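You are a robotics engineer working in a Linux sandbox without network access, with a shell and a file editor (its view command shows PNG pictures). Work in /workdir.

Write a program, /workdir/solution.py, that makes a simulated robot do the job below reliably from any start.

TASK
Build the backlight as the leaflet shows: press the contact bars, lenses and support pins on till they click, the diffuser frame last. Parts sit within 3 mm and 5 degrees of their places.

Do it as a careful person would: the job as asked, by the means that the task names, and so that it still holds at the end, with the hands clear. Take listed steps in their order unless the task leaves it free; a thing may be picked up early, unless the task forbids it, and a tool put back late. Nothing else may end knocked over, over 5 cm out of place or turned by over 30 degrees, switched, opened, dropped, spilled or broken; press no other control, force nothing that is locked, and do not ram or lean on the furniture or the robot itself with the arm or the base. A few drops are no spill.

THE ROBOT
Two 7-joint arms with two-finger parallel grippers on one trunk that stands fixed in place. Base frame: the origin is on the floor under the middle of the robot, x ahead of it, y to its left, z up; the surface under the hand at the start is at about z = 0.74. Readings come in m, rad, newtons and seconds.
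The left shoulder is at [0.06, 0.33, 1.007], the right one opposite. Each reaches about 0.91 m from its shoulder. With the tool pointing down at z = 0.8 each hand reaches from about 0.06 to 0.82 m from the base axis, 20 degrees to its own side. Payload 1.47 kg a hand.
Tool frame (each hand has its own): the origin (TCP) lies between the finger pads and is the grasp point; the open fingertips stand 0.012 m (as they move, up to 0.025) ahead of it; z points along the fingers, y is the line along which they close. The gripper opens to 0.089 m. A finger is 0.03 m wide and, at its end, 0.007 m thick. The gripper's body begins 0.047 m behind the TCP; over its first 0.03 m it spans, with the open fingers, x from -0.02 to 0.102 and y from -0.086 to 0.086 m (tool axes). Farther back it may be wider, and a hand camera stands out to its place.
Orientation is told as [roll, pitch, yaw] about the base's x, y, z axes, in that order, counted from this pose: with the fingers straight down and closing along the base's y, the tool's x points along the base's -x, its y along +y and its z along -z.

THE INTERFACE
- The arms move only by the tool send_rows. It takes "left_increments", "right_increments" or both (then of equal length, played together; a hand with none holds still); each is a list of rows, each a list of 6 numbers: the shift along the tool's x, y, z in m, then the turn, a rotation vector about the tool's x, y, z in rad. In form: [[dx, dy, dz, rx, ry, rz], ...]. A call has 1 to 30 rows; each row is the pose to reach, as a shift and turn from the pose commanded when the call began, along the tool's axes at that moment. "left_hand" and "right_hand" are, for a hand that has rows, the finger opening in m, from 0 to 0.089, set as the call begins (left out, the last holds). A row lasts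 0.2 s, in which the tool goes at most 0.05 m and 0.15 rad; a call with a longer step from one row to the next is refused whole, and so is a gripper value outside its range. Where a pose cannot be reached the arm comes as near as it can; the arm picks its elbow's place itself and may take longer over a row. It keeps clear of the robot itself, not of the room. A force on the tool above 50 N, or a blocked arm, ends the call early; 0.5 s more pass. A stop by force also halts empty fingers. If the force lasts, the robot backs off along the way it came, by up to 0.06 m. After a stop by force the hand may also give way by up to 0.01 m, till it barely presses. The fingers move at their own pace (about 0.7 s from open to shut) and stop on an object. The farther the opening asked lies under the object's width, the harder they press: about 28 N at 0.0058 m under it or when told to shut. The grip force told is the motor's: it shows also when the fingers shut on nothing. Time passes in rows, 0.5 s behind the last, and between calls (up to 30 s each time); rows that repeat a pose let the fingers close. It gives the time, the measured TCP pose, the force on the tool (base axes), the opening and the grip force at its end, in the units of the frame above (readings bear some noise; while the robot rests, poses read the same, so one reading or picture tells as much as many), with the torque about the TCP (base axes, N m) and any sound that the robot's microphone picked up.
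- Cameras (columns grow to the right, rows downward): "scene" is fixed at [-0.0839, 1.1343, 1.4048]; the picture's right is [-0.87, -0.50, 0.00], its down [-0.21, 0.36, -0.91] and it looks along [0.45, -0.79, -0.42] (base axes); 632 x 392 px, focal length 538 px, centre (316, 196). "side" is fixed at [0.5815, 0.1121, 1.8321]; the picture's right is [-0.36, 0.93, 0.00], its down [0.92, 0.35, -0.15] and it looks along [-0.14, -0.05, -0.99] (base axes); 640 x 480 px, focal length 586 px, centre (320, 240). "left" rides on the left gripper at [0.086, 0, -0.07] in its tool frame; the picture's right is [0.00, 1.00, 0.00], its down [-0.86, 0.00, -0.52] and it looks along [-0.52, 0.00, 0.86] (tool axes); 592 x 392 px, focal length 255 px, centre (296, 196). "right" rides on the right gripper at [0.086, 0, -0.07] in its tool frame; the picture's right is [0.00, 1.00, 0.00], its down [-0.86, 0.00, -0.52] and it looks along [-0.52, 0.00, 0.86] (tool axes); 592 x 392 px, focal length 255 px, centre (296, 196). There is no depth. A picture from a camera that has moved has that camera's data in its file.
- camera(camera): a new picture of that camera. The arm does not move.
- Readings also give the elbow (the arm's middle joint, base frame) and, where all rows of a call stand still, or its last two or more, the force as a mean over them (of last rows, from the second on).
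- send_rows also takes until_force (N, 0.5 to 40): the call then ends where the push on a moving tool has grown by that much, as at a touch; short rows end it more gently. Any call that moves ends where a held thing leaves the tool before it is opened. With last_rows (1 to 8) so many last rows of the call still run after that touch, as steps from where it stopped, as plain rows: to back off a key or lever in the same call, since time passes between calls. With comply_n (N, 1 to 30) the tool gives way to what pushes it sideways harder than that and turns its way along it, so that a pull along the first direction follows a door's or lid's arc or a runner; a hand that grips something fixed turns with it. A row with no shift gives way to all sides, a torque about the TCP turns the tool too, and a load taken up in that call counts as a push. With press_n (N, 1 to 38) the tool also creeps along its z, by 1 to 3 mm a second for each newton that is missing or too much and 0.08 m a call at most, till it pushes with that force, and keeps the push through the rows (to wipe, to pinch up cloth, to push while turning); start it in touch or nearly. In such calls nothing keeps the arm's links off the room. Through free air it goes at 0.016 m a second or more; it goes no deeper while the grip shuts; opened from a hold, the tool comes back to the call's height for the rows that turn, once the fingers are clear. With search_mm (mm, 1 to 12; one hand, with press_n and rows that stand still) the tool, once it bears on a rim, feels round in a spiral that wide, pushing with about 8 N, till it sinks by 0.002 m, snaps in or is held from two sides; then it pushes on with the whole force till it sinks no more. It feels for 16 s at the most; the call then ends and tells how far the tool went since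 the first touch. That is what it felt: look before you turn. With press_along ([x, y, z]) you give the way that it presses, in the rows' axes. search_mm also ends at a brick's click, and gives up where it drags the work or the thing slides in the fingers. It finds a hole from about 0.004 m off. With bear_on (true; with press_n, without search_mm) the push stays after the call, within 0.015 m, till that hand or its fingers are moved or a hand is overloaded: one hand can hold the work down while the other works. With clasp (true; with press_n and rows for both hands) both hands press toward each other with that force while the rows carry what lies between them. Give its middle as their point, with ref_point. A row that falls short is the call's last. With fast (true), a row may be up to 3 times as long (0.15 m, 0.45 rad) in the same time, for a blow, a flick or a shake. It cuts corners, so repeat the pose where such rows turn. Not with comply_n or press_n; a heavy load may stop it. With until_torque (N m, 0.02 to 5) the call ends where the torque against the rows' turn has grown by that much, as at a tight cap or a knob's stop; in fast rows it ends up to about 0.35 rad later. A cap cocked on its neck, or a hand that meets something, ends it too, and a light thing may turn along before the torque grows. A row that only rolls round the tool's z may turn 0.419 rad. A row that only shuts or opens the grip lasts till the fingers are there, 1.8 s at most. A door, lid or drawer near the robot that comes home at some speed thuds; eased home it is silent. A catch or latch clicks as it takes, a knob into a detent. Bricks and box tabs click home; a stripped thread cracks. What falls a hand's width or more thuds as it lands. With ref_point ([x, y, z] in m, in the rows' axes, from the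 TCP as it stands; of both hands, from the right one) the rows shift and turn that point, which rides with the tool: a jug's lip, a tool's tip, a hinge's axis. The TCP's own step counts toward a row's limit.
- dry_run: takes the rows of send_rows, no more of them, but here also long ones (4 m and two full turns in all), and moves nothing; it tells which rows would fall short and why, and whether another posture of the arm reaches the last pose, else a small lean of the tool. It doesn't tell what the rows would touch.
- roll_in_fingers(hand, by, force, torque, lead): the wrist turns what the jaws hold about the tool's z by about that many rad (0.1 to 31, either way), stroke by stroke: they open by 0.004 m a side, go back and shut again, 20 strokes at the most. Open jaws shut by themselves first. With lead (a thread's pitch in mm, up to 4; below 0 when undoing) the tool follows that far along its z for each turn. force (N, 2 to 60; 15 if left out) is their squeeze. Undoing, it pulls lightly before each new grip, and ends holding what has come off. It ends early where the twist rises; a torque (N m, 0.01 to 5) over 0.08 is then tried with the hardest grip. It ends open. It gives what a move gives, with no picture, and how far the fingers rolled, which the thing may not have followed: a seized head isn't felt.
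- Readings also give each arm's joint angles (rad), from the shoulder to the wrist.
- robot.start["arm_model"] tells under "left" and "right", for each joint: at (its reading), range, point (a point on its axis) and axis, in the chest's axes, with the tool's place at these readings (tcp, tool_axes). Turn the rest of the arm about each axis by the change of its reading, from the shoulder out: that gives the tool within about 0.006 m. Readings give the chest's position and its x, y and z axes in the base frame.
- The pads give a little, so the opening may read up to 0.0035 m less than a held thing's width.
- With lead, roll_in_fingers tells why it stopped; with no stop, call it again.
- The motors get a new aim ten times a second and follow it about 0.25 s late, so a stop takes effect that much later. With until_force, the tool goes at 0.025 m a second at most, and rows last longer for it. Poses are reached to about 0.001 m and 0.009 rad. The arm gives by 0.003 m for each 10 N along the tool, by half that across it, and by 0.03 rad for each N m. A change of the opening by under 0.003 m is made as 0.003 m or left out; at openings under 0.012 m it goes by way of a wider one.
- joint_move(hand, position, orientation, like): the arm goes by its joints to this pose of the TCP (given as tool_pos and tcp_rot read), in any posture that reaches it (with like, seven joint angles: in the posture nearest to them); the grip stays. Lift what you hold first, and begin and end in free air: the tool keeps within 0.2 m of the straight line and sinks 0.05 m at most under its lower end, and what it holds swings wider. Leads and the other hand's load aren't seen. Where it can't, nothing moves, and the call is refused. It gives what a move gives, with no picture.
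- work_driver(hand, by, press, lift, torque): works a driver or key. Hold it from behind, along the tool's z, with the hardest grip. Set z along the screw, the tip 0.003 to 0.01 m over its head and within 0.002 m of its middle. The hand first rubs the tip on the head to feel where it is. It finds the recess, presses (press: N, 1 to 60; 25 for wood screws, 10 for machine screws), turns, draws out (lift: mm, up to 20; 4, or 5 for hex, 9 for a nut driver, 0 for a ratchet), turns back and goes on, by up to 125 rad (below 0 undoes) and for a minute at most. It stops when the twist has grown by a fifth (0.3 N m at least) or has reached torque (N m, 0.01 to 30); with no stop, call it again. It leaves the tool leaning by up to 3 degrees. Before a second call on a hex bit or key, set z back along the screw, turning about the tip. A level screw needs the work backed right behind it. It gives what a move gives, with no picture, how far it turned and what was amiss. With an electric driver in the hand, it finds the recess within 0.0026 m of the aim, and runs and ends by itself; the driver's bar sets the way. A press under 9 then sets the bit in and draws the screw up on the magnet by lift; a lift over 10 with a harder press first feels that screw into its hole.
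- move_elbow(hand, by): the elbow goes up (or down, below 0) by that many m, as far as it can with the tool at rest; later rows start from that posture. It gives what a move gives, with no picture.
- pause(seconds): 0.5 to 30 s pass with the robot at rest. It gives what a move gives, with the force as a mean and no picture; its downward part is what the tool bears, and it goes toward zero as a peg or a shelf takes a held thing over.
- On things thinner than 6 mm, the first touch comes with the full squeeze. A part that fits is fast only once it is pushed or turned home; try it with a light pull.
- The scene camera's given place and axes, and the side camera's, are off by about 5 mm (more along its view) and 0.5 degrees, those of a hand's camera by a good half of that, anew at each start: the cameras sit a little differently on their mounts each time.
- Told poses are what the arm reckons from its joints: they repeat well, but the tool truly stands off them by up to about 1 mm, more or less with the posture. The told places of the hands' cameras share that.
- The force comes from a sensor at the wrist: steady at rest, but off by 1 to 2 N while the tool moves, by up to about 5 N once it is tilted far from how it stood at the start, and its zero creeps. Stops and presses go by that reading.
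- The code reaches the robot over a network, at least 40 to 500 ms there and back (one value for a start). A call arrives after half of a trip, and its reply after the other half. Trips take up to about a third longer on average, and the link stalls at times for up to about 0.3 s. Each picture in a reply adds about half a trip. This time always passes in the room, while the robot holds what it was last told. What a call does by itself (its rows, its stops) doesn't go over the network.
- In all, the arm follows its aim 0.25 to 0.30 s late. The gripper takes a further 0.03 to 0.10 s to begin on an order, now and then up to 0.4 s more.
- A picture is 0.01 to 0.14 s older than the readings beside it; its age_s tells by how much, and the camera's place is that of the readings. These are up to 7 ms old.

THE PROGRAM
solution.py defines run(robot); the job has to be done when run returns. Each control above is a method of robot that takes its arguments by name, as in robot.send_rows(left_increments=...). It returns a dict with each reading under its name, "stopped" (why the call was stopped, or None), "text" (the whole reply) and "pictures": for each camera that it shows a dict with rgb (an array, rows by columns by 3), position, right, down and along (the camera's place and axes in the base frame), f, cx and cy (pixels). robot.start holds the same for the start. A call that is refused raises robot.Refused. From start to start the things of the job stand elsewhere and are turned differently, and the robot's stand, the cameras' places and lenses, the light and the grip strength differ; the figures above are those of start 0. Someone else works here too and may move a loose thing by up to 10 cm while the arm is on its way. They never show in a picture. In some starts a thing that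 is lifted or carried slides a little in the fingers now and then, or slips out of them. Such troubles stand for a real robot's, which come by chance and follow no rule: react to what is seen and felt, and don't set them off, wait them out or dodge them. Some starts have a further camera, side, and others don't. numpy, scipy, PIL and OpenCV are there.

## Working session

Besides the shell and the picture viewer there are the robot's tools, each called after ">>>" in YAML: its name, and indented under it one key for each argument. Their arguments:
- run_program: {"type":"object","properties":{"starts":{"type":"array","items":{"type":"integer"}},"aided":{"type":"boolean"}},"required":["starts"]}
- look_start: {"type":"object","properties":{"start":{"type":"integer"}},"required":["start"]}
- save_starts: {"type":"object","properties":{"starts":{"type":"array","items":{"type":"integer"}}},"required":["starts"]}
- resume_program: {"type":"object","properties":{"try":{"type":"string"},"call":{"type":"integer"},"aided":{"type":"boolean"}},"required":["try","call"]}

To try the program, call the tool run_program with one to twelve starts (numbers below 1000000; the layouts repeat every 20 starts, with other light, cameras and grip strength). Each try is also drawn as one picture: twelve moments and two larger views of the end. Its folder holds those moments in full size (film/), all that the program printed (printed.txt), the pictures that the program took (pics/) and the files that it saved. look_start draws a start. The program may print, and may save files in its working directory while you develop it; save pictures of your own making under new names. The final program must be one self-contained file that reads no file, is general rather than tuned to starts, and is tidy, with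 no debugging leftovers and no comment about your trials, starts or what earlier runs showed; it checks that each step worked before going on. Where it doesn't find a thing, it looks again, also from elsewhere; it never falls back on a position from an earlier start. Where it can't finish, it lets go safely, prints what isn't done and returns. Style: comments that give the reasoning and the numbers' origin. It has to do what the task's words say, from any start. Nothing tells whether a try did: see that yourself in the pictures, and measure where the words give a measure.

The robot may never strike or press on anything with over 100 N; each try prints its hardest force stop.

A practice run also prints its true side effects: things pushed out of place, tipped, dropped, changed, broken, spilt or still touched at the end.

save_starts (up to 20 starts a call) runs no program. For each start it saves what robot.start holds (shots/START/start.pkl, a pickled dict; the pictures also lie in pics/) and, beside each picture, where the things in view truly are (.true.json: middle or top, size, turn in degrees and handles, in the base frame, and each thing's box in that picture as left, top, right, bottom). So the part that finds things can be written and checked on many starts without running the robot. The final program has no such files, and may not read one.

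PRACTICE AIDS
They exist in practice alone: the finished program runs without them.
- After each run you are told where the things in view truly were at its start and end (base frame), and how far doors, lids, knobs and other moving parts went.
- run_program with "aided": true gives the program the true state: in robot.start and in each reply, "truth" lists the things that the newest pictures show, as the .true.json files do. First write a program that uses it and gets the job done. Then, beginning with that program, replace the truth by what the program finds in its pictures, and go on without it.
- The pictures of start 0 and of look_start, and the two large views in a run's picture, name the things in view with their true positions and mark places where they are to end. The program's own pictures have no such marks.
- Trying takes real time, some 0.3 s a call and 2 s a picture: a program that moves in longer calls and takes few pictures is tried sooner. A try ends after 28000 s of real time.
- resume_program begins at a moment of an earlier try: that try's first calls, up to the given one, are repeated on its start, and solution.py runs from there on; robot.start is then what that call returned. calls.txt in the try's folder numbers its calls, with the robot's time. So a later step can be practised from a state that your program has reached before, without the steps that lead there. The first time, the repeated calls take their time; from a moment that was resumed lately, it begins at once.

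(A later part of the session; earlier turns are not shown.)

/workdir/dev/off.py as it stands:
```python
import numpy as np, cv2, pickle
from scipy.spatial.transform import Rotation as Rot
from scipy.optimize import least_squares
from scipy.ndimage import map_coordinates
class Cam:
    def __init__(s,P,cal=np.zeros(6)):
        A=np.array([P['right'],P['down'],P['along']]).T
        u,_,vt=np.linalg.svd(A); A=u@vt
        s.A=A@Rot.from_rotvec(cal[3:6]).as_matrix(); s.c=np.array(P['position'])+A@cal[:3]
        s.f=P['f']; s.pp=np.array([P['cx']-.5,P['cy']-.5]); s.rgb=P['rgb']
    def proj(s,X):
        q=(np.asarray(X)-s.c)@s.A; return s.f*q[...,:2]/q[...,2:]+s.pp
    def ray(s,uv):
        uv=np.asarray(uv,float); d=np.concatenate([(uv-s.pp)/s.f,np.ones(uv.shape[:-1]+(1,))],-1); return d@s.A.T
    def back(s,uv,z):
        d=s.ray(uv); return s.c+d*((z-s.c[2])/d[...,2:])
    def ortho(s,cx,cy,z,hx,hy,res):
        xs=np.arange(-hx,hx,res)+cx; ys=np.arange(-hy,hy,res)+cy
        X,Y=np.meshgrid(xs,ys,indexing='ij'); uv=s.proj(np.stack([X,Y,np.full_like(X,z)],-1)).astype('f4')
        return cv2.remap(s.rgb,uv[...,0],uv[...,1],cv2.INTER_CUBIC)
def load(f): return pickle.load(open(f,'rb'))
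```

```bash
cd /workdir; cat dev/mont.py dev/zoom.py dev/crops.py dev/cal1.py lst.py; cat solution.py | sed -n '/def run/,$p'; ls runs/*; ls shots/0 shots/0/pics
```

```text
import sys,cv2,numpy as np
# mont.py out cols scale files...
out,cols,sc=sys.argv[1],int(sys.argv[2]),float(sys.argv[3]); fs=sys.argv[4:]
ims=[]
for f in fs:
    crop=None
    if ':' in f: f,c=f.split(':'); crop=list(map(int,c.split(',')))
    im=cv2.imread(f)
    if crop: im=im[crop[1]:crop[3],crop[0]:crop[2]]
    im=cv2.resize(im,None,fx=sc,fy=sc,interpolation=cv2.INTER_CUBIC if sc>1 else cv2.INTER_AREA)
    cv2.putText(im,f.split('/')[-1][:-4],(3,12),0,.45,(0,255,255),1)
    ims.append(im)
h=max(i.shape[0] for i in ims); w=max(i.shape[1] for i in ims)
W=np.zeros((h*((len(ims)+cols-1)//cols),w*cols,3),np.uint8)
for k,i in enumerate(ims): W[k//cols*h:k//cols*h+i.shape[0],k%cols*w:k%cols*w+i.shape[1]]=i
cv2.imwrite(out,W)
import sys,cv2,numpy as np
out,cols,sc=sys.argv[1],int(sys.argv[2]),float(sys.argv[3]); crop=list(map(int,sys.argv[4].split(','))); fs=sys.argv[5:]
ims=[]
for f in fs:
    im=cv2.imread(f)[crop[1]:crop[3],crop[0]:crop[2]].astype('f4')
    im=cv2.resize(im,None,fx=sc,fy=sc,interpolation=cv2.INTER_CUBIC)
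    im=(np.clip(im/np.percentile(im,99.5),0,1)**.55*255).astype('uint8')
    cv2.putText(im,f.split('/')[-1][:-4],(3,12),0,.45,(0,255,255),1); ims.append(im)
h,w=ims[0].shape[:2]
W=np.zeros((h*((len(ims)+cols-1)//cols),w*cols,3),np.uint8)
for k,i in enumerate(ims): W[k//cols*h:k//cols*h+h,k%cols*w:k%cols*w+w]=i
cv2.imwrite(out,W)
import sys,glob; sys.path.insert(0,'/workdir/dev')
from off import *
ims=[]
for d in sys.argv[1:]:
  for f in sorted(glob.glob(d+'/k*.pkl')):
    P=load(f); C=Cam(P)
    ts=[t for t in P['truth'] if 'lens' in t['name'] or 'pin' in t['name']]
    if not ts: continue
    t=min(ts,key=lambda t:np.linalg.norm(np.array(t['centre'][:2])-P['state']['right_tool_pos'][:2]))
    if t['tilt']==0 and t['centre'][2]>.75: continue
    u,v=C.proj(t['centre']); im=cv2.getRectSubPix(P['rgb'],(64,64),(u,v))[:,:,::-1]
    im=cv2.resize(im,None,fx=4,fy=4,interpolation=cv2.INTER_CUBIC); im=(np.clip(im/np.percentile(im,99.7),0,1)**.7*255).astype('uint8')
    cv2.putText(im,f"{f[-10:-4]} {t['name'][-4:]} t{t['tilt']}",(3,12),0,.45,(0,255,255),1); ims.append(im)
n=6
while len(ims)%n: ims.append(ims[0]*0)
cv2.imwrite('/workdir/pics/m.png',np.vstack([np.hstack(ims[i:i+n]) for i in range(0,len(ims),n)]))
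from off import *
D='../runs/003_start3/'
obs=[];Ps=[]
for k in range(9):
    P=load(D+f'cal{k:02d}.pkl'); Ps.append(P); C=Cam(P)
    im=C.rgb.astype(float); yel=(im[...,0]+im[...,1])/2-im[...,2]
    g=im.mean(2)
    n,lab,st,ce=cv2.connectedComponentsWithStats((yel>.35*g+10).astype('uint8'))
    W=C.back(ce[1:],.763)
    for j,(x,y) in enumerate([(x,-.095+y) for x in(.306,.354) for y in(-.047,0,.047)]):
        d=np.linalg.norm(W[:,:2]-[x,y],axis=1); i=d.argmin()
        if d[i]>.009: continue
        c=W[i].copy(); c[2]=.761; r=.0085
        for it in range(3):
            a=np.linspace(0,2*np.pi,40,endpoint=False); u=np.c_[np.cos(a),np.sin(a),0*a]
            rr=np.linspace(.005,.0088,39) if it==0 else r+np.linspace(-.001,.001,41)
            uv=C.proj(c+u[:,None]*rr[None,:,None]); pr=map_coordinates(g,[uv[...,1],uv[...,0]],order=3)
            keep=abs(u[:,0])<.85
            rb=rr[pr.argmin(1)]; pts=(c+u*rb[:,None])[keep]
            s=least_squares(lambda p:np.linalg.norm(pts[:,:2]-p[:2],axis=1)-p[2],[c[0],c[1],r],loss='soft_l1',f_scale=2e-4,x_scale=1e-3)
            c[:2]=s.x[:2]; r=s.x[2]
        if np.std(s.fun)<3e-4: obs.append((k,j,C.proj(c))); 
        print(k,j,np.round(c*1000,2),round(r*1000,2),round(np.std(s.fun)*1000,2))
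def res(p):
    X=p[6:].reshape(6,3); Cs=[Cam(P,p[:6]) for P in Ps]
    return np.concatenate([Cs[k].proj(X[j])-uv for k,j,uv in obs])
X0=np.array([(x,-.095+y,.761) for x in(.306,.354) for y in(-.047,0,.047)])
s=least_squares(res,np.r_[np.zeros(6),X0.ravel()],x_scale=1e-3)
print(s.x[:6]*1000,s.x[6:].reshape(6,3)*1000,s.fun.std())
r=s.fun.reshape(-1,2)
for k in range(9): print(k,np.round(r[[o[0]==k for o in obs]].mean(0),2),np.round(r[[o[0]==k for o in obs]].std(0),2))
np.save('cal3.npy',s.x[:6])
import json,glob,pickle
import numpy as np
from PIL import Image
for s in range(20):
    st=pickle.load(open(f'shots/{s}/start.pkl','rb'))
    T={}
    for f in glob.glob(f'shots/{s}/pics/*.true.json'):
        for t in json.load(open(f))['things']:
            T[(t['name'],tuple(t['centre']))]=t
    pan=[t for k,t in T.items() if k[0]=='backlight pan'][0]
    o=np.array(pan['centre'])
    out=f"{s} pan{pan['centre'][:2]} y{pan['yaw']:.0f} "
    for k in sorted(T):
        t=T[k]
        if k[0] in('backlight pan','backlight work board'): continue
        d=np.round((np.array(t['centre'])-o)*1000).astype(int)
        n=k[0].split()[-1]
        if n=='lens' and t['yaw']==-90: continue
        if n=='strip' and t['yaw']==-90 and d[1]==0 and d[0] in(-167,-119): continue
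        out+=f"|{n} {d[0]},{d[1]}"+(' T' if t['foot_top_z'][0]<.745 and n!='leaflet' else '')+(f" y{t['yaw']:.0f}" if n!='lens' else '')+(f" t{t['tilt']}" if t['tilt'] else '')
    print(out)
for cam,sz in (('side',(400,300)),('scene',(400,248))):
  W=Image.new('RGB',(sz[0]*4,sz[1]*5))
  for s in range(20):
    im=Image.open(f'shots/{s}/pics/000_{cam}.png').resize(sz,Image.LANCZOS)
    W.paste(im,(sz[0]*(s%4),sz[1]*(s//4)))
  W.save(f'pics/all_{cam}.png')
def run(robot):
    b=Bot(robot); st=robot.start; h='right'
    pan=np.array([.4736,-.095])
    print(stretch('right',[0.7428,0.0173,0.9923],ori(0,-.35,0)))
    b.move('left',[.3,.5,1.0],ori())
    def pick(h,xy,z,R,op,w,tag):
        b.move(h,[*xy,.84],R,grip=op); b.move(h,[*xy,z+.01])
        b.show(h,tag+' down',b.move(h,[*xy,z],step=.005,until_force=5))
        b.show(h,tag+' grip',b.grip(h,w,3)); z=b.pose(h)[0][2]; b.move(h,[*xy,.84]); return z
    def scan(xy,z,top):
        for d in [(i,0) for i in(-3,-2,-1,0,1,2,3)]+[(0,i) for i in(-3,-2,-1,1,2,3)]:
            q=xy+np.array(d)/1000
            b.move(h,[*q,z+top+.003]); b.move(h,[*q,z+.009],step=.001,until_force=3)
            p=b.pose(h)[0]; print(d,np.round((p-[*xy,z])*1000,1),b.last[h+'_force'],b.last[h+'_moment'])
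            b.move(h,[*q,z+top+.003])
    def done(xy,op):
        b.cmd[h]=(b.pose(h)[0],b.cmd[h][1])
        b.rel(h,[0,0,.002],grip=op); b.grip(h,op,3); b.move(h,[*xy,.84]); b.pic(h,f'z{b.last["t"]}')
        print('   ',[(t['name'],t['centre'],t['foot_top_z'],t['yaw'],t['tilt']) for t in b.last['truth'] if np.linalg.norm(np.array(t['centre'][:2])-xy)<.012])
    Y=ori(0,0,-np.pi/2)
    z=pick(h,pan+[0,-.2],.776,Y,.03,0.,'l0'); xy=pan+[.033,.048]; b.move(h,[*xy,.84]); scan(xy,z,.015)
    b.move(h,[*(xy+[.002,.002]),z+.018]); b.move(h,[*(xy+[.002,.002]),z+.009],step=.001,until_force=3); b.show(h,'touch')
    b.show(h,'search',b.still(h,5,press_n=10,search_mm=5))
    try: b.show(h,'comply',b.still(h,15,press_n=30,comply_n=2))
    except robot.Refused as e: print(e)
    done(xy,.026)
    z=pick(h,pan+[0,-.255],.776,Y,.03,0.,'l1'); xy=pan+[.033,0]; b.move(h,[*xy,.84]); b.move(h,[*xy,z+.018]); b.move(h,[*xy,z+.009],step=.001,until_force=3); b.show(h,'touch')
    u=np.array([.06,-.33])-xy; u/=np.linalg.norm(u); a=Y.T@np.r_[u*.25,-1]
    for F in (8,14,18,22,26,30):
        rep=b.still(h,6,press_n=F,press_along=list(a/np.linalg.norm(a))); b.show(h,f'along {F}',rep)
        if 'snap' in rep['text']: break
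    done(xy,.026)
    z=pick(h,pan+[-.07,-.215],.776,Y,.024,0.,'p0'); xy=pan+[0,.024]; b.move(h,[*xy,.84]); scan(xy,z,.017)
    b.move(h,[*(xy+[.002,-.002]),z+.02]); b.move(h,[*(xy+[.002,-.002]),z+.009],step=.001,until_force=3); b.show(h,'touch')
    b.show(h,'search',b.still(h,5,press_n=10,search_mm=5))
    for F in (8,14,18,22,26,30):
        rep=b.still(h,6,press_n=F,press_along=list(a/np.linalg.norm(a))); b.show(h,f'along {F}',rep)
        if 'snap' in rep['text']: break
    done(xy,.022)
    b.move('right',[.35,-.4,.95],ori())
    h='left'; Y=ori(0,0,np.pi/2)
    b.move('left',[.40,.2,.9],Y)
    z=pick(h,pan+[.01-.07,.288],.787,Y,.024,0.,'fr'); xy=pan+[-.07,0]; b.move(h,[*xy,.84]); b.move(h,[*xy,z+.033]); b.pic(h,'fh')
    for d in [(i,0) for i in(-3,-2,-1,0,1,2,3)]+[(0,i) for i in(-3,-2,-1,1,2,3,0)]:
        q=xy+np.array(d)/1000
        b.move(h,[*q,z+.033]); b.move(h,[*q,z+.015],step=.001,until_force=4)
        p=b.pose(h)[0]; print(d,np.round((p-[*xy,z])*1000,1),b.last[h+'_force'],b.last[h+'_moment'])
        if d!=(0,0): b.move(h,[*q,z+.033])
    for F in (8,14,20):
        rep=b.still(h,6,press_n=F); b.show(h,f'press {F}',rep)
    b.pic(h,'fp'); done(pan,.02)
runs/002_start3:
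bars.pkl
bars.png
calls.txt
film
film.png
frame.pkl
frame.png
leaf0.pkl
leaf0.png
leaf1.pkl
leaf1.png
leaf2.pkl
leaf2.png
leaf3.pkl
leaf3.png
leaf4.pkl
leaf4.png
leaf5.pkl
leaf5.png
leaf6.pkl
leaf6.png
pan.pkl
pan.png
panL.pkl
panL.png
panR.pkl
panR.png
pics
printed.txt
small0.pkl
small0.png
small1.pkl
small1.png
small2.pkl
small2.png
small3.pkl
small3.png
solution.py
stripL.pkl
stripL.png
stripR.pkl
stripR.png
strips.pkl
strips.png

runs/003_start3:
cal00.pkl
cal00.png
cal01.pkl
cal01.png
cal02.pkl
cal02.png
cal03.pkl
cal03.png
cal04.pkl
cal04.png
cal05.pkl
cal05.png
cal06.pkl
cal06.png
cal07.pkl
cal07.png
cal08.pkl
cal08.png
cal09.pkl
cal09.png
cal10.pkl
cal10.png
cal11.pkl
cal11.png
cal12.pkl
cal12.png
cal13.pkl
cal13.png
cal14.pkl
cal14.png
cal15.pkl
cal15.png
cal16.pkl
cal16.png
cal17.pkl
cal17.png
cal18.pkl
cal18.png
cal19.pkl
cal19.png
calls.txt
film
film.png
fing00.pkl
fing00.png
fing10.pkl
fing10.png
fing18.pkl
fing18.png
fing25.pkl
fing25.png
fing40.pkl
fing40.png
fing60.pkl
fing60.png
fing89.pkl
fing89.png
pics
printed.txt
solution.py

runs/004_start3:
calls.txt
film
film.png
pics
printed.txt
solution.py

runs/005_start3:
b0a.pkl
b0a.png
b0b.pkl
b0b.png
b0c.pkl
b0c.png
b0d.pkl
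b0d.png
b1a.pkl
b1a.png
b1b.pkl
b1b.png
b1c.pkl
b1c.png
b1d.pkl
b1d.png
calls.txt
f0.pkl
f0.png
f1.pkl
f1.png
f2.pkl
f2.png
f3.pkl
f3.png
film
film.png
l0a.pkl
l0a.png
l0b.pkl
l0b.png
l0c.pkl
l0c.png
l0d.pkl
l0d.png
l1a.pkl
l1a.png
l1b.pkl
l1b.png
l1c.pkl
l1c.png
l1d.pkl
l1d.png
p0a.pkl
p0a.png
p0b.pkl
p0b.png
p0c.pkl
p0c.png
p0d.pkl
p0d.png
pics
printed.txt
s0a.pkl
s0a.png
s0b.pkl
s0b.png
s0c.pkl
s0c.png
s0d.pkl
s0d.png
s1a.pkl
s1a.png
s1b.pkl
s1b.png
s1c.pkl
s1c.png
s1d.pkl
s1d.png
solution.py

runs/006_start26:
c0.pkl
c0.png
c1.pkl
c1.png
c2.pkl
c2.png
c3.pkl
c3.png
c4.pkl
c4.png
calls.txt
film
film.png
g0.pkl
g0.png
k00.pkl
k00.png
k01.pkl
k01.png
k02.pkl
k02.png
k03.pkl
k03.png
k04.pkl
k04.png
k05.pkl
k05.png
k06.pkl
k06.png
k07.pkl
k07.png
k08.pkl
k08.png
pics
printed.txt
s0.pkl
s0.png
s1.pkl
s1.png
s2.pkl
s2.png
s3.pkl
s3.png
solution.py

runs/006_start29:
c0.pkl
c0.png
c1.pkl
c1.png
c2.pkl
c2.png
c3.pkl
c3.png
c4.pkl
c4.png
calls.txt
film
film.png
g0.pkl
g0.png
k00.pkl
k00.png
k01.pkl
k01.png
k02.pkl
k02.png
k03.pkl
k03.png
k04.pkl
k04.png
k05.pkl
k05.png
k06.pkl
k06.png
pics
printed.txt
s0.pkl
s0.png
s1.pkl
s1.png
s2.pkl
s2.png
s3.pkl
s3.png
solution.py

runs/006_start32:
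c0.pkl
c0.png
c1.pkl
c1.png
c2.pkl
c2.png
c3.pkl
c3.png
c4.pkl
c4.png
calls.txt
film
film.png
g0.pkl
g0.png
k00.pkl
k00.png
k01.pkl
k01.png
k02.pkl
k02.png
k03.pkl
k03.png
k04.pkl
k04.png
k05.pkl
k05.png
k06.pkl
k06.png
k07.pkl
k07.png
pics
printed.txt
s0.pkl
s0.png
s1.pkl
s1.png
s2.pkl
s2.png
s3.pkl
s3.png
solution.py

runs/006_start37:
c0.pkl
c0.png
c1.pkl
c1.png
c2.pkl
c2.png
c3.pkl
c3.png
c4.pkl
c4.png
calls.txt
film
film.png
g0.pkl
g0.png
k00.pkl
k00.png
k01.pkl
k01.png
k02.pkl
k02.png
k03.pkl
k03.png
k04.pkl
k04.png
k05.pkl
k05.png
k06.pkl
k06.png
k07.pkl
k07.png
k08.pkl
k08.png
pics
printed.txt
s0.pkl
s0.png
s1.pkl
s1.png
s2.pkl
s2.png
s3.pkl
s3.png
solution.py

runs/007_start3:
calls.txt
fh.pkl
fh.png
film
film.png
fp.pkl
fp.png
pics
printed.txt
solution.py
z215.8.pkl
z215.8.png
z240.9.pkl
z240.9.png
z349.5.pkl
z349.5.png
z457.6.pkl
z457.6.png
shots/0:
pics
start.pkl

shots/0/pics:
000_left.json
000_left.png
000_left.true.json
000_right.json
000_right.png
000_right.true.json
000_scene.json
000_scene.png
000_scene.true.json
000_side.json
000_side.png
000_side.true.json
```

```bash
cd /workdir; python3 dev/mont.py pics/m.png 3 0.9 runs/006_start29/{g0,c0,c1,c2,c3,c4,s0,s1,s2,s3,k00,k01}.png; python3 - <<'E'
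import pickle
P=pickle.load(open('runs/006_start29/g0.pkl','rb'))
print({k:v for k,v in P.items() if k not in('rgb','truth','state')})
for t in P['truth']: print(t)
print(P['state'].keys()); print(P['state']['text'])
E
sed -n '/def run/,$p' runs/006_start29/solution.py
```

```text
{'position': array([ 0.2534, -0.1009,  1.1311]), 'right': array([0.0019, 1.    , 0.0014]), 'down': array([ 0.8564, -0.0023,  0.5163]), 'along': array([ 5.163e-01,  2.000e-04, -8.564e-01]), 'f': 254.9, 'cx': 296.0, 'cy': 196.0, 'age_s': 0.032}
{'name': 'led strip', 'centre': [0.406, 0.005, 0.761], 'size': [0.19, 0.018, 0.004], 'yaw': -90.0, 'tilt': 0, 'foot_top_z': [0.759, 0.763]}
{'name': 'led strip', 'centre': [0.454, 0.005, 0.761], 'size': [0.19, 0.018, 0.004], 'yaw': -90.0, 'tilt': 0, 'foot_top_z': [0.759, 0.763]}
{'name': 'led lens', 'centre': [0.573, -0.195, 0.754], 'size': [0.018, 0.018, 0.009], 'yaw': -90.0, 'tilt': 0, 'foot_top_z': [0.75, 0.759]}
{'name': 'led lens', 'centre': [0.573, -0.25, 0.754], 'size': [0.018, 0.018, 0.009], 'yaw': -90.0, 'tilt': 0, 'foot_top_z': [0.75, 0.759]}
{'name': 'led lens', 'centre': [0.573, -0.305, 0.754], 'size': [0.018, 0.018, 0.009], 'yaw': -90.0, 'tilt': 0, 'foot_top_z': [0.75, 0.759]}
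{'name': 'led lens', 'centre': [0.715, -0.103, 0.744], 'size': [0.018, 0.018, 0.009], 'yaw': 176.0, 'tilt': 180, 'foot_top_z': [0.74, 0.749]}
{'name': 'led lens', 'centre': [0.66, -0.253, 0.754], 'size': [0.018, 0.018, 0.009], 'yaw': -11.0, 'tilt': 0, 'foot_top_z': [0.75, 0.759]}
{'name': 'led lens', 'centre': [0.628, -0.305, 0.754], 'size': [0.018, 0.018, 0.009], 'yaw': -90.0, 'tilt': 0, 'foot_top_z': [0.75, 0.759]}
{'name': 'support pin', 'centre': [0.503, -0.21, 0.759], 'size': [0.014, 0.014, 0.018], 'yaw': -90.0, 'tilt': 0, 'foot_top_z': [0.75, 0.767]}
{'name': 'contact bar', 'centre': [0.424, 0.399, 0.755], 'size': [0.016, 0.092, 0.011], 'yaw': -100.0, 'tilt': 0, 'foot_top_z': [0.75, 0.761]}
{'name': 'support pin', 'centre': [0.399, -0.283, 0.757], 'size': [0.014, 0.014, 0.018], 'yaw': -152.0, 'tilt': 90, 'foot_top_z': [0.75, 0.764]}
{'name': 'contact bar', 'centre': [0.43, 0.255, 0.755], 'size': [0.016, 0.092, 0.011], 'yaw': -90.0, 'tilt': 0, 'foot_top_z': [0.75, 0.761]}
{'name': 'diffuser frame', 'centre': [0.583, 0.293, 0.761], 'size': [0.248, 0.148, 0.022], 'yaw': -90.0, 'tilt': 0, 'foot_top_z': [0.75, 0.772]}
{'name': 'backlight work board', 'centre': [0.528, 0.025, 0.766], 'size': [0.8, 0.32, 0.052], 'yaw': -90.0, 'tilt': 0, 'foot_top_z': [0.74, 0.792]}
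{'name': 'backlight pan', 'centre': [0.573, 0.005, 0.764], 'size': [0.24, 0.14, 0.028], 'yaw': -90.0, 'tilt': 0, 'foot_top_z': [0.75, 0.778]}
dict_keys(['stopped', 'text', 't', 'left_tool_pos', 'left_tcp_rot', 'left_force', 'left_moment', 'left_grip_width', 'left_grip_force', 'left_joint angles', 'left_elbow', 'right_tool_pos', 'right_tcp_rot', 'right_force', 'right_moment', 'right_grip_width', 'right_grip_force', 'right_joint angles', 'right_elbow', 'chest position', 'chest axes', "left joints allow a turn about the tool's z of", "right joints allow a turn about the tool's z of", 'taken'])
taken
def run(robot):
    b=Bot(robot); st=robot.start; t0=time.time()
    pan=np.array(T(st,'pan')[0]['centre']); pan[2]=.75
    seen={}
    def pic(h,n):
        b.pic(h,n)
        for t in b.last['truth']: seen[(t['name'],tuple(np.round(np.array(t['centre'])*100)))]=t
    def go(h,p,R,**k): return b.move(h,pull(h,p,R),R,**k)
    def turn(h,p,yaw0,yaw1):
        for y in np.linspace(yaw0,yaw1,3)[1:]: go(h,p,ori(0,0,y))
    for t in st['truth']: seen[(t['name'],tuple(np.round(np.array(t['centre'])*100)))]=t
    b.move('left',[.3,.5,1.02],ori())
    go('right',[.34,-.10,1.06],ori()); pic('right','g0')
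    for k,(tg,d,(r,p,y)) in enumerate([([-.06,0,0],.24,(0,0,0)),([-.06,0,0],.22,(0,0,-1.57)),([-.08,0,0],.22,(0,0,-2.6)),([-.08,0,0],.22,(-.4,0,-1.3)),([-.08,0,0],.22,(.35,0,0))]):
        R=ori(r,p,y) if k!=3 else ori(0,.45,y)
        go('right',campose(pan+tg,d,R),R); pic('right',f'c{k}')
    R=ori(0,.25,0); go('right',campose(pan+[-.09,-.26,0],.28,R),R); pic('right','s0')
    R=ori(); go('right',campose(pan+[.06,-.3,0],.25,R),R); pic('right','s1')
    R=ori(); go('right',campose(pan+[.13,-.1,0],.25,R),R); pic('right','s2')
    turn('right',pan+[.05,-.3,.19],0,-3.1); go('right',pan+[.11,-.32,.18],ori(0,0,-3.1)); pic('right','s3')
    turn('right',pan+[.05,-.3,.19],-3.1,0)
    small=[t for t in seen.values() if ('lens' in t['name'] or 'pin' in t['name'])]
    k=0
    for t in small:
        c=np.array(t['centre']); d=np.round((c-pan)*1000)
        print(t['name'],d,t['tilt'],t['yaw'])
        if t['yaw']==-90 and t['tilt']==0 and abs(d[1]+255)>2 and abs(d[1]+215)>2: continue
        yaws=[0.] if d[0]<100 else [-1.57,0.] if d[1]>-200 else [-1.57,-2.6]
        if t['tilt']>0 and len(yaws)==1: yaws=[0,-1.57]
        for y in yaws:
            R=ori(0,0,y); p=c+R@[-.012,0,0]; p[2]=.83 if d[0]<80 else .835
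            go('right',p,R); pic('right',f'k{k:02d}'); k+=1
    go('right',[.4,-.35,.95],ori())
    print('real',time.time()-t0)
```

View /workdir/pics/m.png

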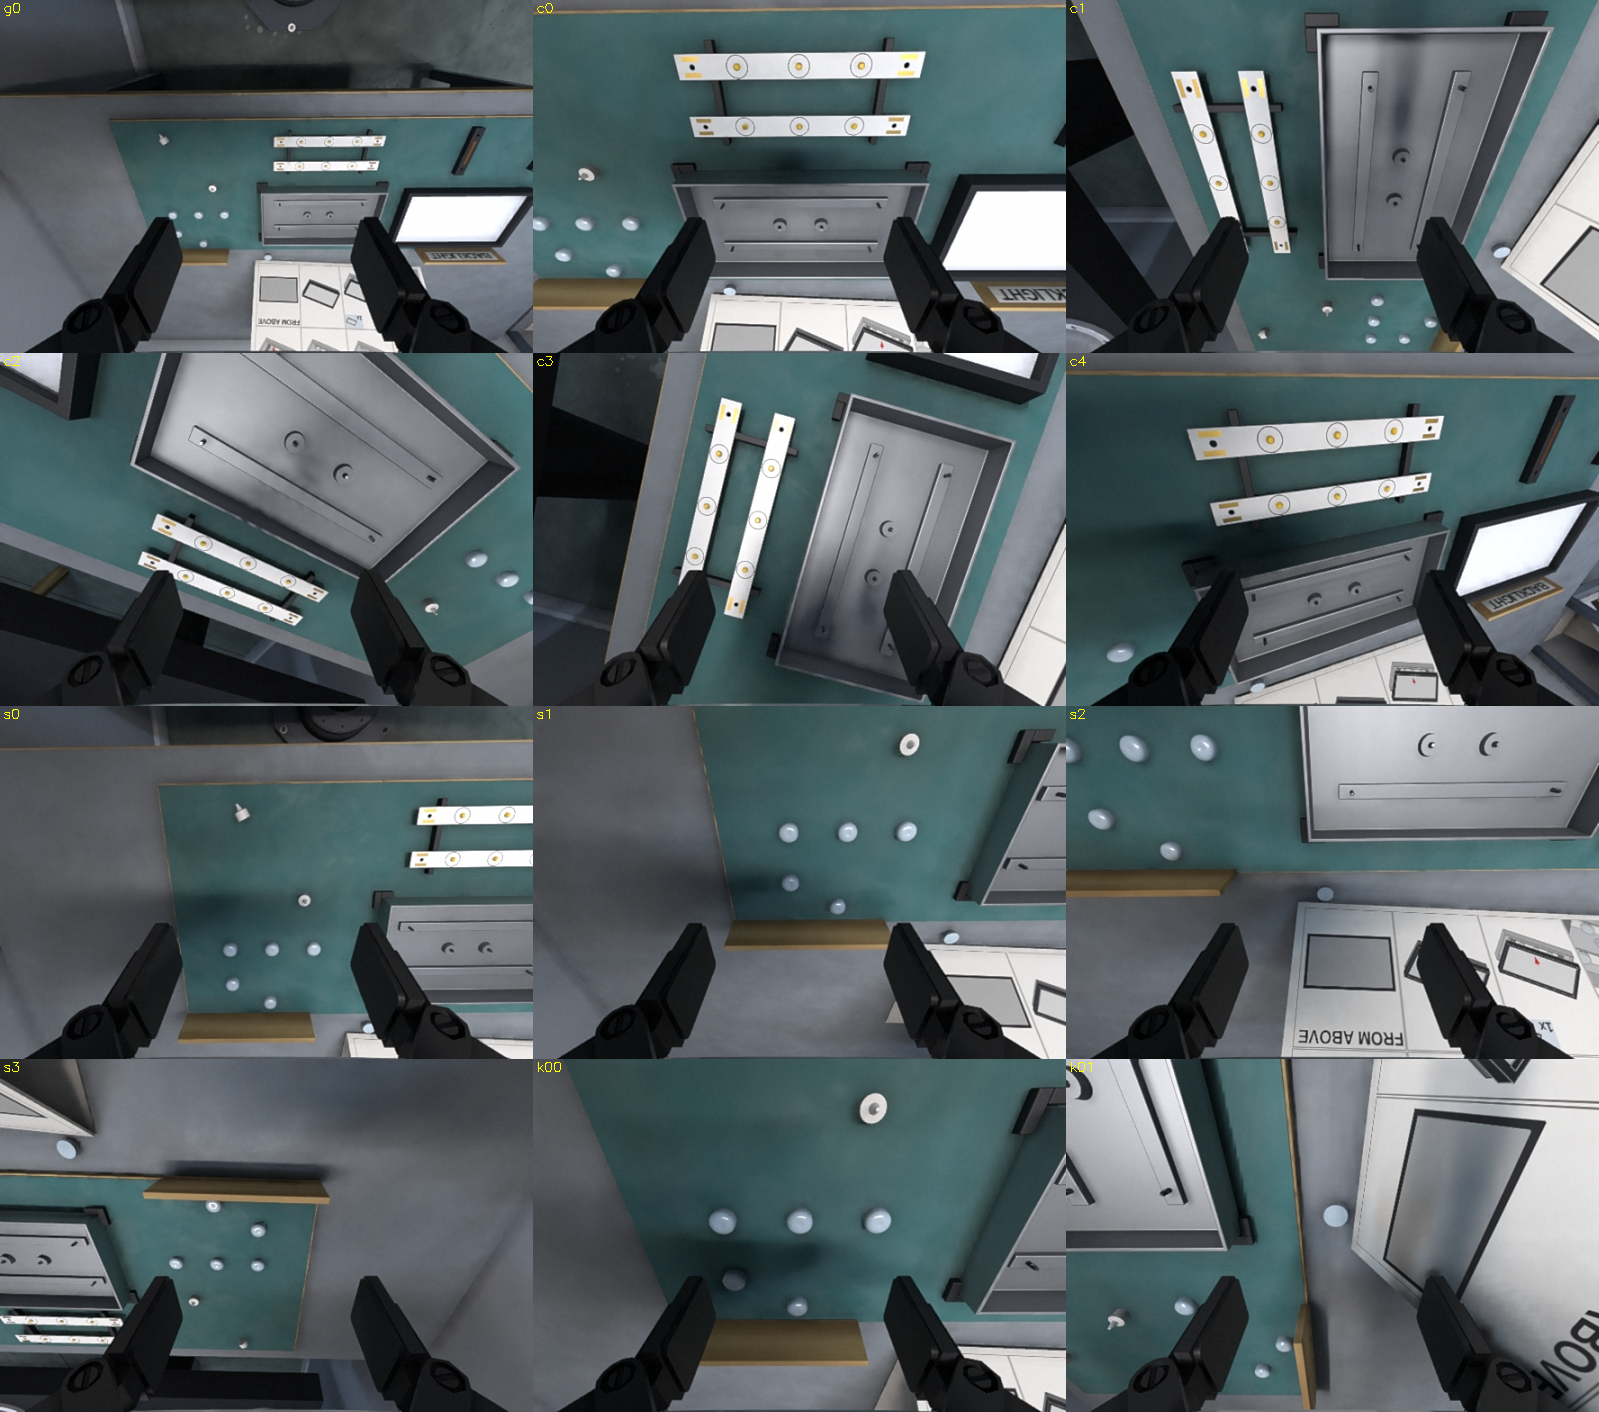

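```bash
cd /workdir; python3 lst.py
```

```text
0 pan[0.573, 0.055] y-90 |bar -143,250 y-90|bar -143,320 y-90|frame 10,288 y-90|lens -149,-295|lens -114,-185|lens 129,-263 T|pin -70,-215 y-90|pin 92,-333 y21 t90
1 pan[0.473, 0.005] y-90 |leaflet 253,27 y-87|bar -144,227 y98|bar -117,394 y-81|frame 31,336 y-91|lens -121,-157|lens 105,-394 T|lens 127,-281 T|pin -159,-279 y68 t90|pin -70,-215 y-90
2 pan[0.523, -0.045] y-90 |bar -173,208 y-90|bar -143,320 y-90|frame 10,288 y-90|lens -186,-241|lens -146,-132|lens 201,-328 T|pin -70,-215 y-90|pin 82,-412 T y60 t90
3 pan[0.473, -0.095] y-90 |leaflet 264,36 y-84|bar -143,250 y-90|bar -143,320 y-90|frame 10,288 y-90|lens -156,-221|lens 90,-374|lens 90,-256|pin -70,-215 y-90|pin -39,-243 y39 t90
4 pan[0.473, -0.045] y-90 |leaflet 268,93 y-81|bar -143,250 y-90|bar -143,320 y-90|frame 10,288 y-90|lens 6,-148|lens 88,-259|lens 96,-368|pin -193,-237 y-176 t90|pin -70,-215 y-90
5 pan[0.473, -0.145] y-90 |leaflet 254,-10 y-94|bar -143,250 y-90|bar -143,320 y-90|frame 10,288 y-90|lens -170,-237|lens -43,-177|lens 128,-271 T|pin -70,-215 y-90|pin 90,-243 y-124 t90
6 pan[0.623, -0.145] y-90 |bar -143,250 y-90|bar -143,320 y-90|frame 10,288 y-90|lens 27,-163|lens 128,-380 T|lens 129,-316 T|pin -70,-215 y-90|pin 86,-295 y-161 t90
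7 pan[0.623, 0.005] y-90 |bar -143,320 y-90|bar -142,219 y-91|frame 10,288 y-90|lens -165,-225|lens -161,-262|lens 91,-298|pin -120,-285 y-63 t90|pin -70,-215 y-90
8 pan[0.623, -0.095] y-90 |bar -143,320 y-90|bar -140,219 y99|frame 10,288 y-90|lens -148,-255|lens 134,-89 T|pin -157,-315 y-158 t90|pin -70,-215 y-90
9 pan[0.573, 0.005] y-90 |bar -149,394 y-100|bar -143,250 y-90|frame 10,288 y-90|lens 87,-258|lens 142,-108 T t180|pin -174,-288 y-152 t90|pin -70,-215 y-90
10 pan[0.473, -0.095] y-90 |leaflet 266,83 y-81|bar -143,250 y-90|bar -143,320 y-90|frame 10,288 y-90|lens -132,-294|lens -36,-194|lens 91,-280|pin -70,-285 y-90|pin -70,-215 y-90
11 pan[0.473, -0.045] y-90 |leaflet 247,-67 y-89|bar -143,250 y-90|bar -143,320 y-90|frame 10,288 y-90|lens -140,-276|lens 87,-360|lens 98,-192|pin -70,-285 y-90|pin -70,-215 y-90
12 pan[0.523, -0.045] y-90 |leaflet 266,87 y-93|bar -143,250 y-90|bar -143,320 y-90|frame 10,288 y-90|lens -72,-160|lens 84,-406 T t180|lens 92,-305|pin -70,-215 y-90
13 pan[0.523, -0.145] y-90 |bar -143,250 y-90|bar -143,320 y-90|frame 10,288 y-90|lens -167,-303|lens -158,-208|lens 88,-251|pin -123,-294 y103 t90|pin -70,-215 y-90
14 pan[0.473, -0.145] y-90 |leaflet 268,23 y-91|bar -143,250 y-90|bar -143,320 y-90|frame 10,288 y-90|lens -199,-161|lens -149,-281|lens 127,-316 T|pin -70,-285 y-90|pin -70,-215 y-90
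15 pan[0.423, -0.045] y-90 |leaflet 261,97 y-89|bar -143,250 y-90|bar -143,320 y-90|frame 10,288 y-90|lens -132,-300|lens 96,-339|lens 135,-121 T|pin -70,-215 y-90|pin 94,-254 y93 t90
16 pan[0.473, -0.095] y-90 |leaflet 257,64 y-93|bar -143,250 y-90|bar -143,320 y-90|frame 10,288 y-90|lens -122,-298|lens 87,-275|lens 111,-127|pin -156,-281 y57 t90|pin -70,-215 y-90
17 pan[0.473, -0.095] y-90 |leaflet 268,-25 y-95|bar -143,250 y-90|bar -143,320 y-90|frame 10,288 y-90|lens 77,-246|lens 97,-386 T t56|lens 101,-119|pin -148,-242 y-117 t90|pin -70,-215 y-90
18 pan[0.623, 0.055] y-90 |bar -143,250 y-90|bar -143,320 y-90|frame 10,288 y-90|lens -171,-162|lens 93,-306|lens 128,-325 T|pin -187,-248 y133 t90|pin -70,-215 y-90
19 pan[0.423, 0.005] y-90 |leaflet 267,-29 y-89|bar -143,250 y-90|bar -135,392 y97|frame 10,288 y-90|lens -122,-181|lens 82,-233|lens 93,-346|pin -70,-215 y-90
```

View /workdir/pics/all_side.png

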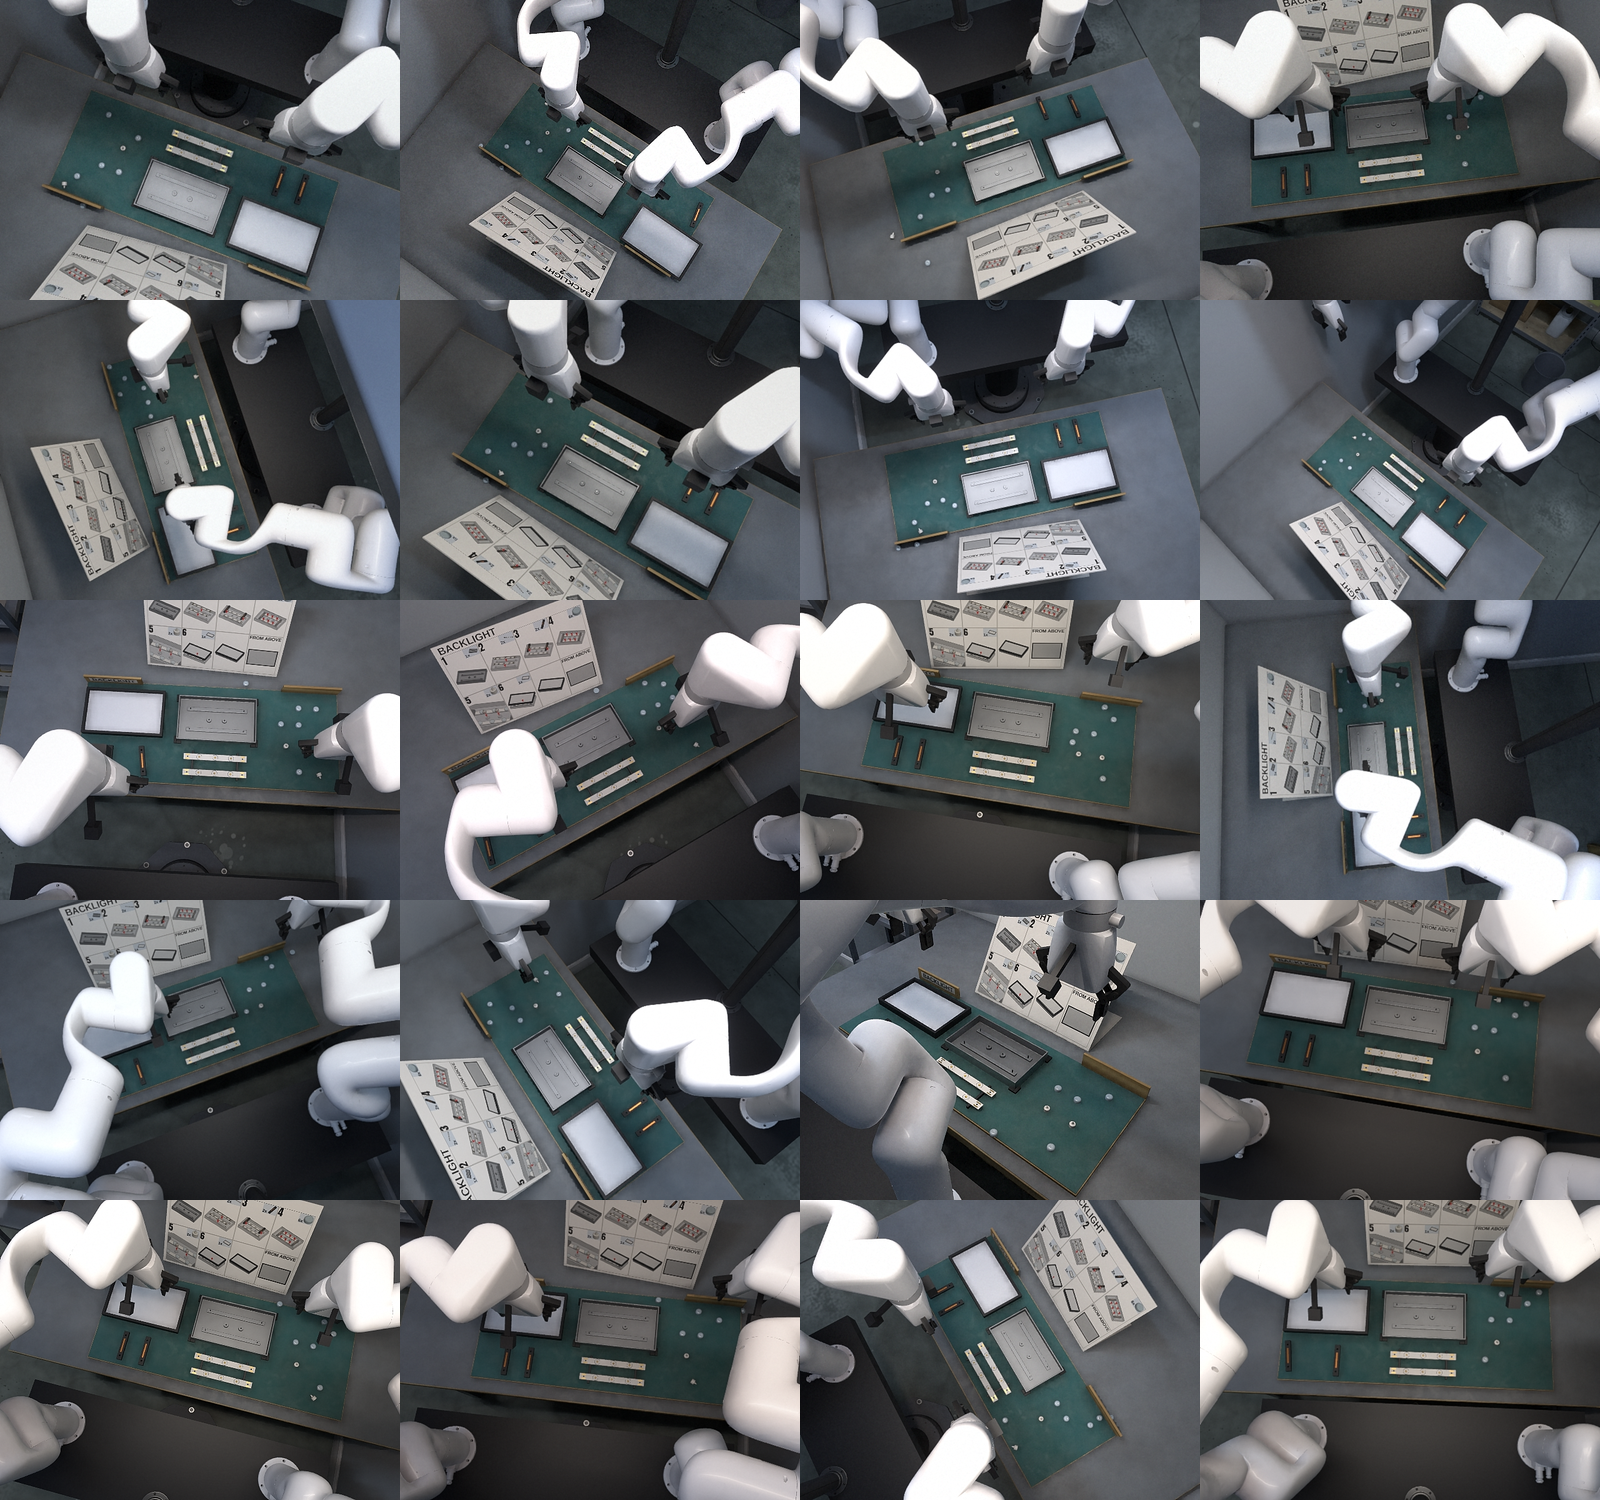

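```bash
cd /workdir; python3 - <<'E'
import pickle
S=pickle.load(open('shots/0/start.pkl','rb'))
for h in('left','right'):
    m=S['arm_model'][h]
    print(h,{k:v for k,v in m.items() if k!='joints'})
    for j in m.get('joints',[]): print('  ',j)
P=pickle.load(open('runs/006_start29/c2.pkl','rb'))
print({k:v for k,v in P['state'].items() if 'right' in k})
E
grep -h -i -E "touch|search|comply" runs/007_start3/printed.txt | cut -c1-520; tail -22 runs/007_start3/printed.txt | cut -c1-260; df -h . | tail -1; du -sh runs; ls runs/007_start3/pics | head -4
```

```text
left {'at': [1.46224, -0.73985, -0.78819, 2.06071, -0.50161, 1.64235, -2.35637], 'range': [[-3.05433, 3.05433], [-2.02458, 2.05949], [-3.05433, 3.05433], [-0.05236, 3.15905], [-3.05433, 3.05433], [-1.65806, 3.10669], [-3.05433, 3.05433]], 'point': [[0.06, 0.33, 0.0], [0.06, 0.33, 0.0], [0.0386, 0.5264, 0.2164], [0.0786, 0.5032, 0.2414], [0.3432, 0.2917, 0.3339], [0.3432, 0.2917, 0.3339], [0.3972, 0.2381, 0.2369]], 'axis': [[0.0, 0.0, -1.0], [0.9941, 0.1083, 0.0], [0.073, -0.6702, -0.7386], [0.6443, 0.597, -0.478], [-0.7061, 0.7044, -0.072], [0.7062, 0.708, 0.0018], [-0.0015, -0.001, 1.0]], 'slides': [False, False, False, False, False, False, False], 'tcp': [0.3974, 0.2383, 0.0871], 'tool_axes': [[-1.0, -0.0011, -0.0015], [-0.0011, 1.0, 0.001], [0.0015, 0.001, -1.0]]}
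right {'at': [0.80233, -0.27454, -0.14137, 1.98025, -0.03857, 1.43326, -2.46999], 'range': [[-3.05433, 3.05433], [-2.02458, 2.05949], [-3.05433, 3.05433], [-0.05236, 3.15905], [-3.05433, 3.05433], [-1.65806, 3.10669], [-3.05433, 3.05433]], 'point': [[0.06, -0.33, 0.0], [0.06, -0.33, 0.0], [0.0048, -0.3871, 0.282], [0.0449, -0.3563, 0.2961], [0.3207, -0.141, 0.3259], [0.3207, -0.141, 0.3259], [0.3802, -0.0937, 0.2289]], 'axis': [[0.0, 0.0, 1.0], [-0.719, 0.695, 0.0], [-0.1884, -0.1949, 0.9626], [-0.6175, 0.7856, 0.0382], [0.7755, 0.6162, -0.1371], [-0.6221, 0.7829, 0.0001], [-0.0001, 0.0001, -1.0]], 'slides': [False, False, False, False, False, False, False], 'tcp': [0.3802, -0.0937, 0.0791], 'tool_axes': [[-1.0, 0.0002, 0.0001], [0.0002, 1.0, 0.0001], [-0.0001, 0.0001, -1.0]]}
{'right_tool_pos': [0.517, 0.0192, 0.8689], 'right_tcp_rot': [0.0, 0.002, -2.602], 'right_force': [-0.2, -0.3, 0.3], 'right_moment': [0.05, -0.02, 0.01], 'right_grip_width': 0.0888, 'right_grip_force': 0.1, 'right_joint angles': [1.524, 0.806, -1.145, 1.688, 0.789, 1.183, -0.368], 'right_elbow': [0.1182, -0.106, 1.1938], "right joints allow a turn about the tool's z of": [3.491, -2.967]}
touch 202.9 [509.0, -44.4, 790.9] [0.0, 0.0, -1.569] F [-0.4, 0.1, 0.5] M [-0.01, -0.07, 0.0] w 0.018 27.8 
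search 207.6 [506.6, -45.2, 788.8] [0.0, 0.0, -1.573] F [0.1, -0.3, 0.9] M [0.01, -0.1, -0.02] w 0.018 28.0 the right tool went since the first touch: [-0.0034, -0.0012, -0.0022] | heard: snap | stopped in row 5 (right hand): it sank and bears again, or is held from two sides; the commanded pose is now the measured one
comply 211.4 [507.3, -45.3, 788.4] [0.0, 0.007, -1.576] F [-1.8, -1.0, 30.7] M [-0.07, -0.02, 0.01] w 0.018 27.4 
touch 230.5 [506.9, -95.1, 789.6] [0.0, -0.002, -1.575] F [-0.7, 0.1, 0.4] M [0.0, -0.07, 0.0] w 0.018 27.7 
touch 320.4 [476.6, -72.7, 792.2] [-0.002, 0.0, -1.567] F [-0.8, -0.2, 0.4] M [0.04, -0.12, 0.0] w 0.0139 28.0 
search 332.7 [472.5, -72.0, 786.8] [0.023, 0.007, -1.566] F [0.3, -0.2, 0.9] M [-0.05, -0.18, 0.0] w 0.0139 28.3 the right tool went since the first touch: [-0.0049, 0.0004, -0.0053] | heard: snap | stopped in row 5 (right hand): it sank and bears again, or is held from two sides; the commanded pose is now the measured one
fr down 361.0 [413.8, 192.4, 787.2] [0.002, 0.002, 1.564] F [-0.5, -0.4, 0.3] M [0.06, -0.07, 0.0] w 0.0241 0.1 
fr grip 362.8 [413.6, 192.4, 787.3] [0.002, 0.002, 1.562] F [-0.9, -0.3, 0.1] M [0.26, -0.19, 0.03] w 0.0081 27.9 
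(-3, 0) [-4.6 -0.8 22.1] [-0.9, -0.3, 3.1] [-0.07, -0.08, -0.08]
(-2, 0) [-4.  -0.5 22.1] [-0.5, -0.8, 0.7] [0.18, -0.15, 0.01]
(-1, 0) [-3.1 -0.5 22.1] [-0.6, -0.6, 0.9] [0.26, -0.2, -0.03]
(0, 0) [-1.6 -0.5 21.1] [-0.2, -0.9, 0.3] [0.13, 0.01, 0.0]
(1, 0) [-0.9 -0.7 21.2] [-0.4, -0.5, 0.4] [0.1, -0.04, 0.01]
(2, 0) [-0.6 -0.7 21.6] [-1.5, -0.1, -0.5] [0.07, -0.05, 0.03]
(3, 0) [ 0.3 -0.6 27.8] [-0.3, -0.7, -0.3] [-0.1, 0.05, 0.0]
(0, -3) [-2.2 -3.4 28.2] [-0.4, -0.4, -1.4] [0.06, 0.05, 0.0]
(0, -2) [-1.8 -2.4 26.2] [-0.5, -0.4, -0.6] [0.2, -0.1, 0.0]
(0, -1) [-1.9 -1.  21.5] [0.1, 0.1, -1.1] [0.04, -0.05, 0.03]
(0, 1) [-1.5  0.2 21.2] [-0.3, -0.6, 0.4] [-0.03, -0.09, 0.04]
(0, 2) [-1.7  1.  21.2] [-0.4, -0.2, -0.1] [0.0, -0.21, 0.06]
(0, 3) [-2.   2.9 26.4] [-0.4, 0.2, 0.0] [-0.09, -0.08, 0.05]
(0, 0) [-2.1 -0.5 27.9] [-0.1, -0.6, 0.2] [0.12, -0.02, 0.01]
press 8 448.4 [401.4, -96.3, 812.2] [-0.004, -0.011, 1.569] F [-0.2, -1.9, 3.5] M [0.56, -0.04, 0.04] w 0.0081 27.9 
press 14 450.4 [401.7, -96.3, 811.0] [-0.003, -0.007, 1.57] F [-3.2, 1.4, 11.2] M [0.55, 0.0, 0.08] w 0.0081 27.9 
press 20 452.4 [402.1, -96.7, 810.8] [-0.005, -0.002, 1.571] F [-5.1, 4.0, 18.0] M [0.52, 0.04, 0.09] w 0.0081 27.4 
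SHORT 454.5 [403.6, -96.7, 807.0] [-0.009, 0.002, 1.563] F [0.8, -0.7, 7.4] M [0.13, -0.15, -0.02] w 0.0203 0.3 
SHORT 457.6 [462.4, -97.9, 832.1] [0.016, 0.002, 1.562] F [-11.8, -2.6, 0.9] M [0.05, 0.2, 0.19] w 0.0223 6.0 
    []
/dev/vda        252G  1.7G   80G   3% /
249M	runs
092_left.json
092_left.png
155_right.json
155_right.png
```

```bash
cd /workdir; python3 dev/crops.py runs/006_start{29,32,37,26}
```

```text
(no output)
```

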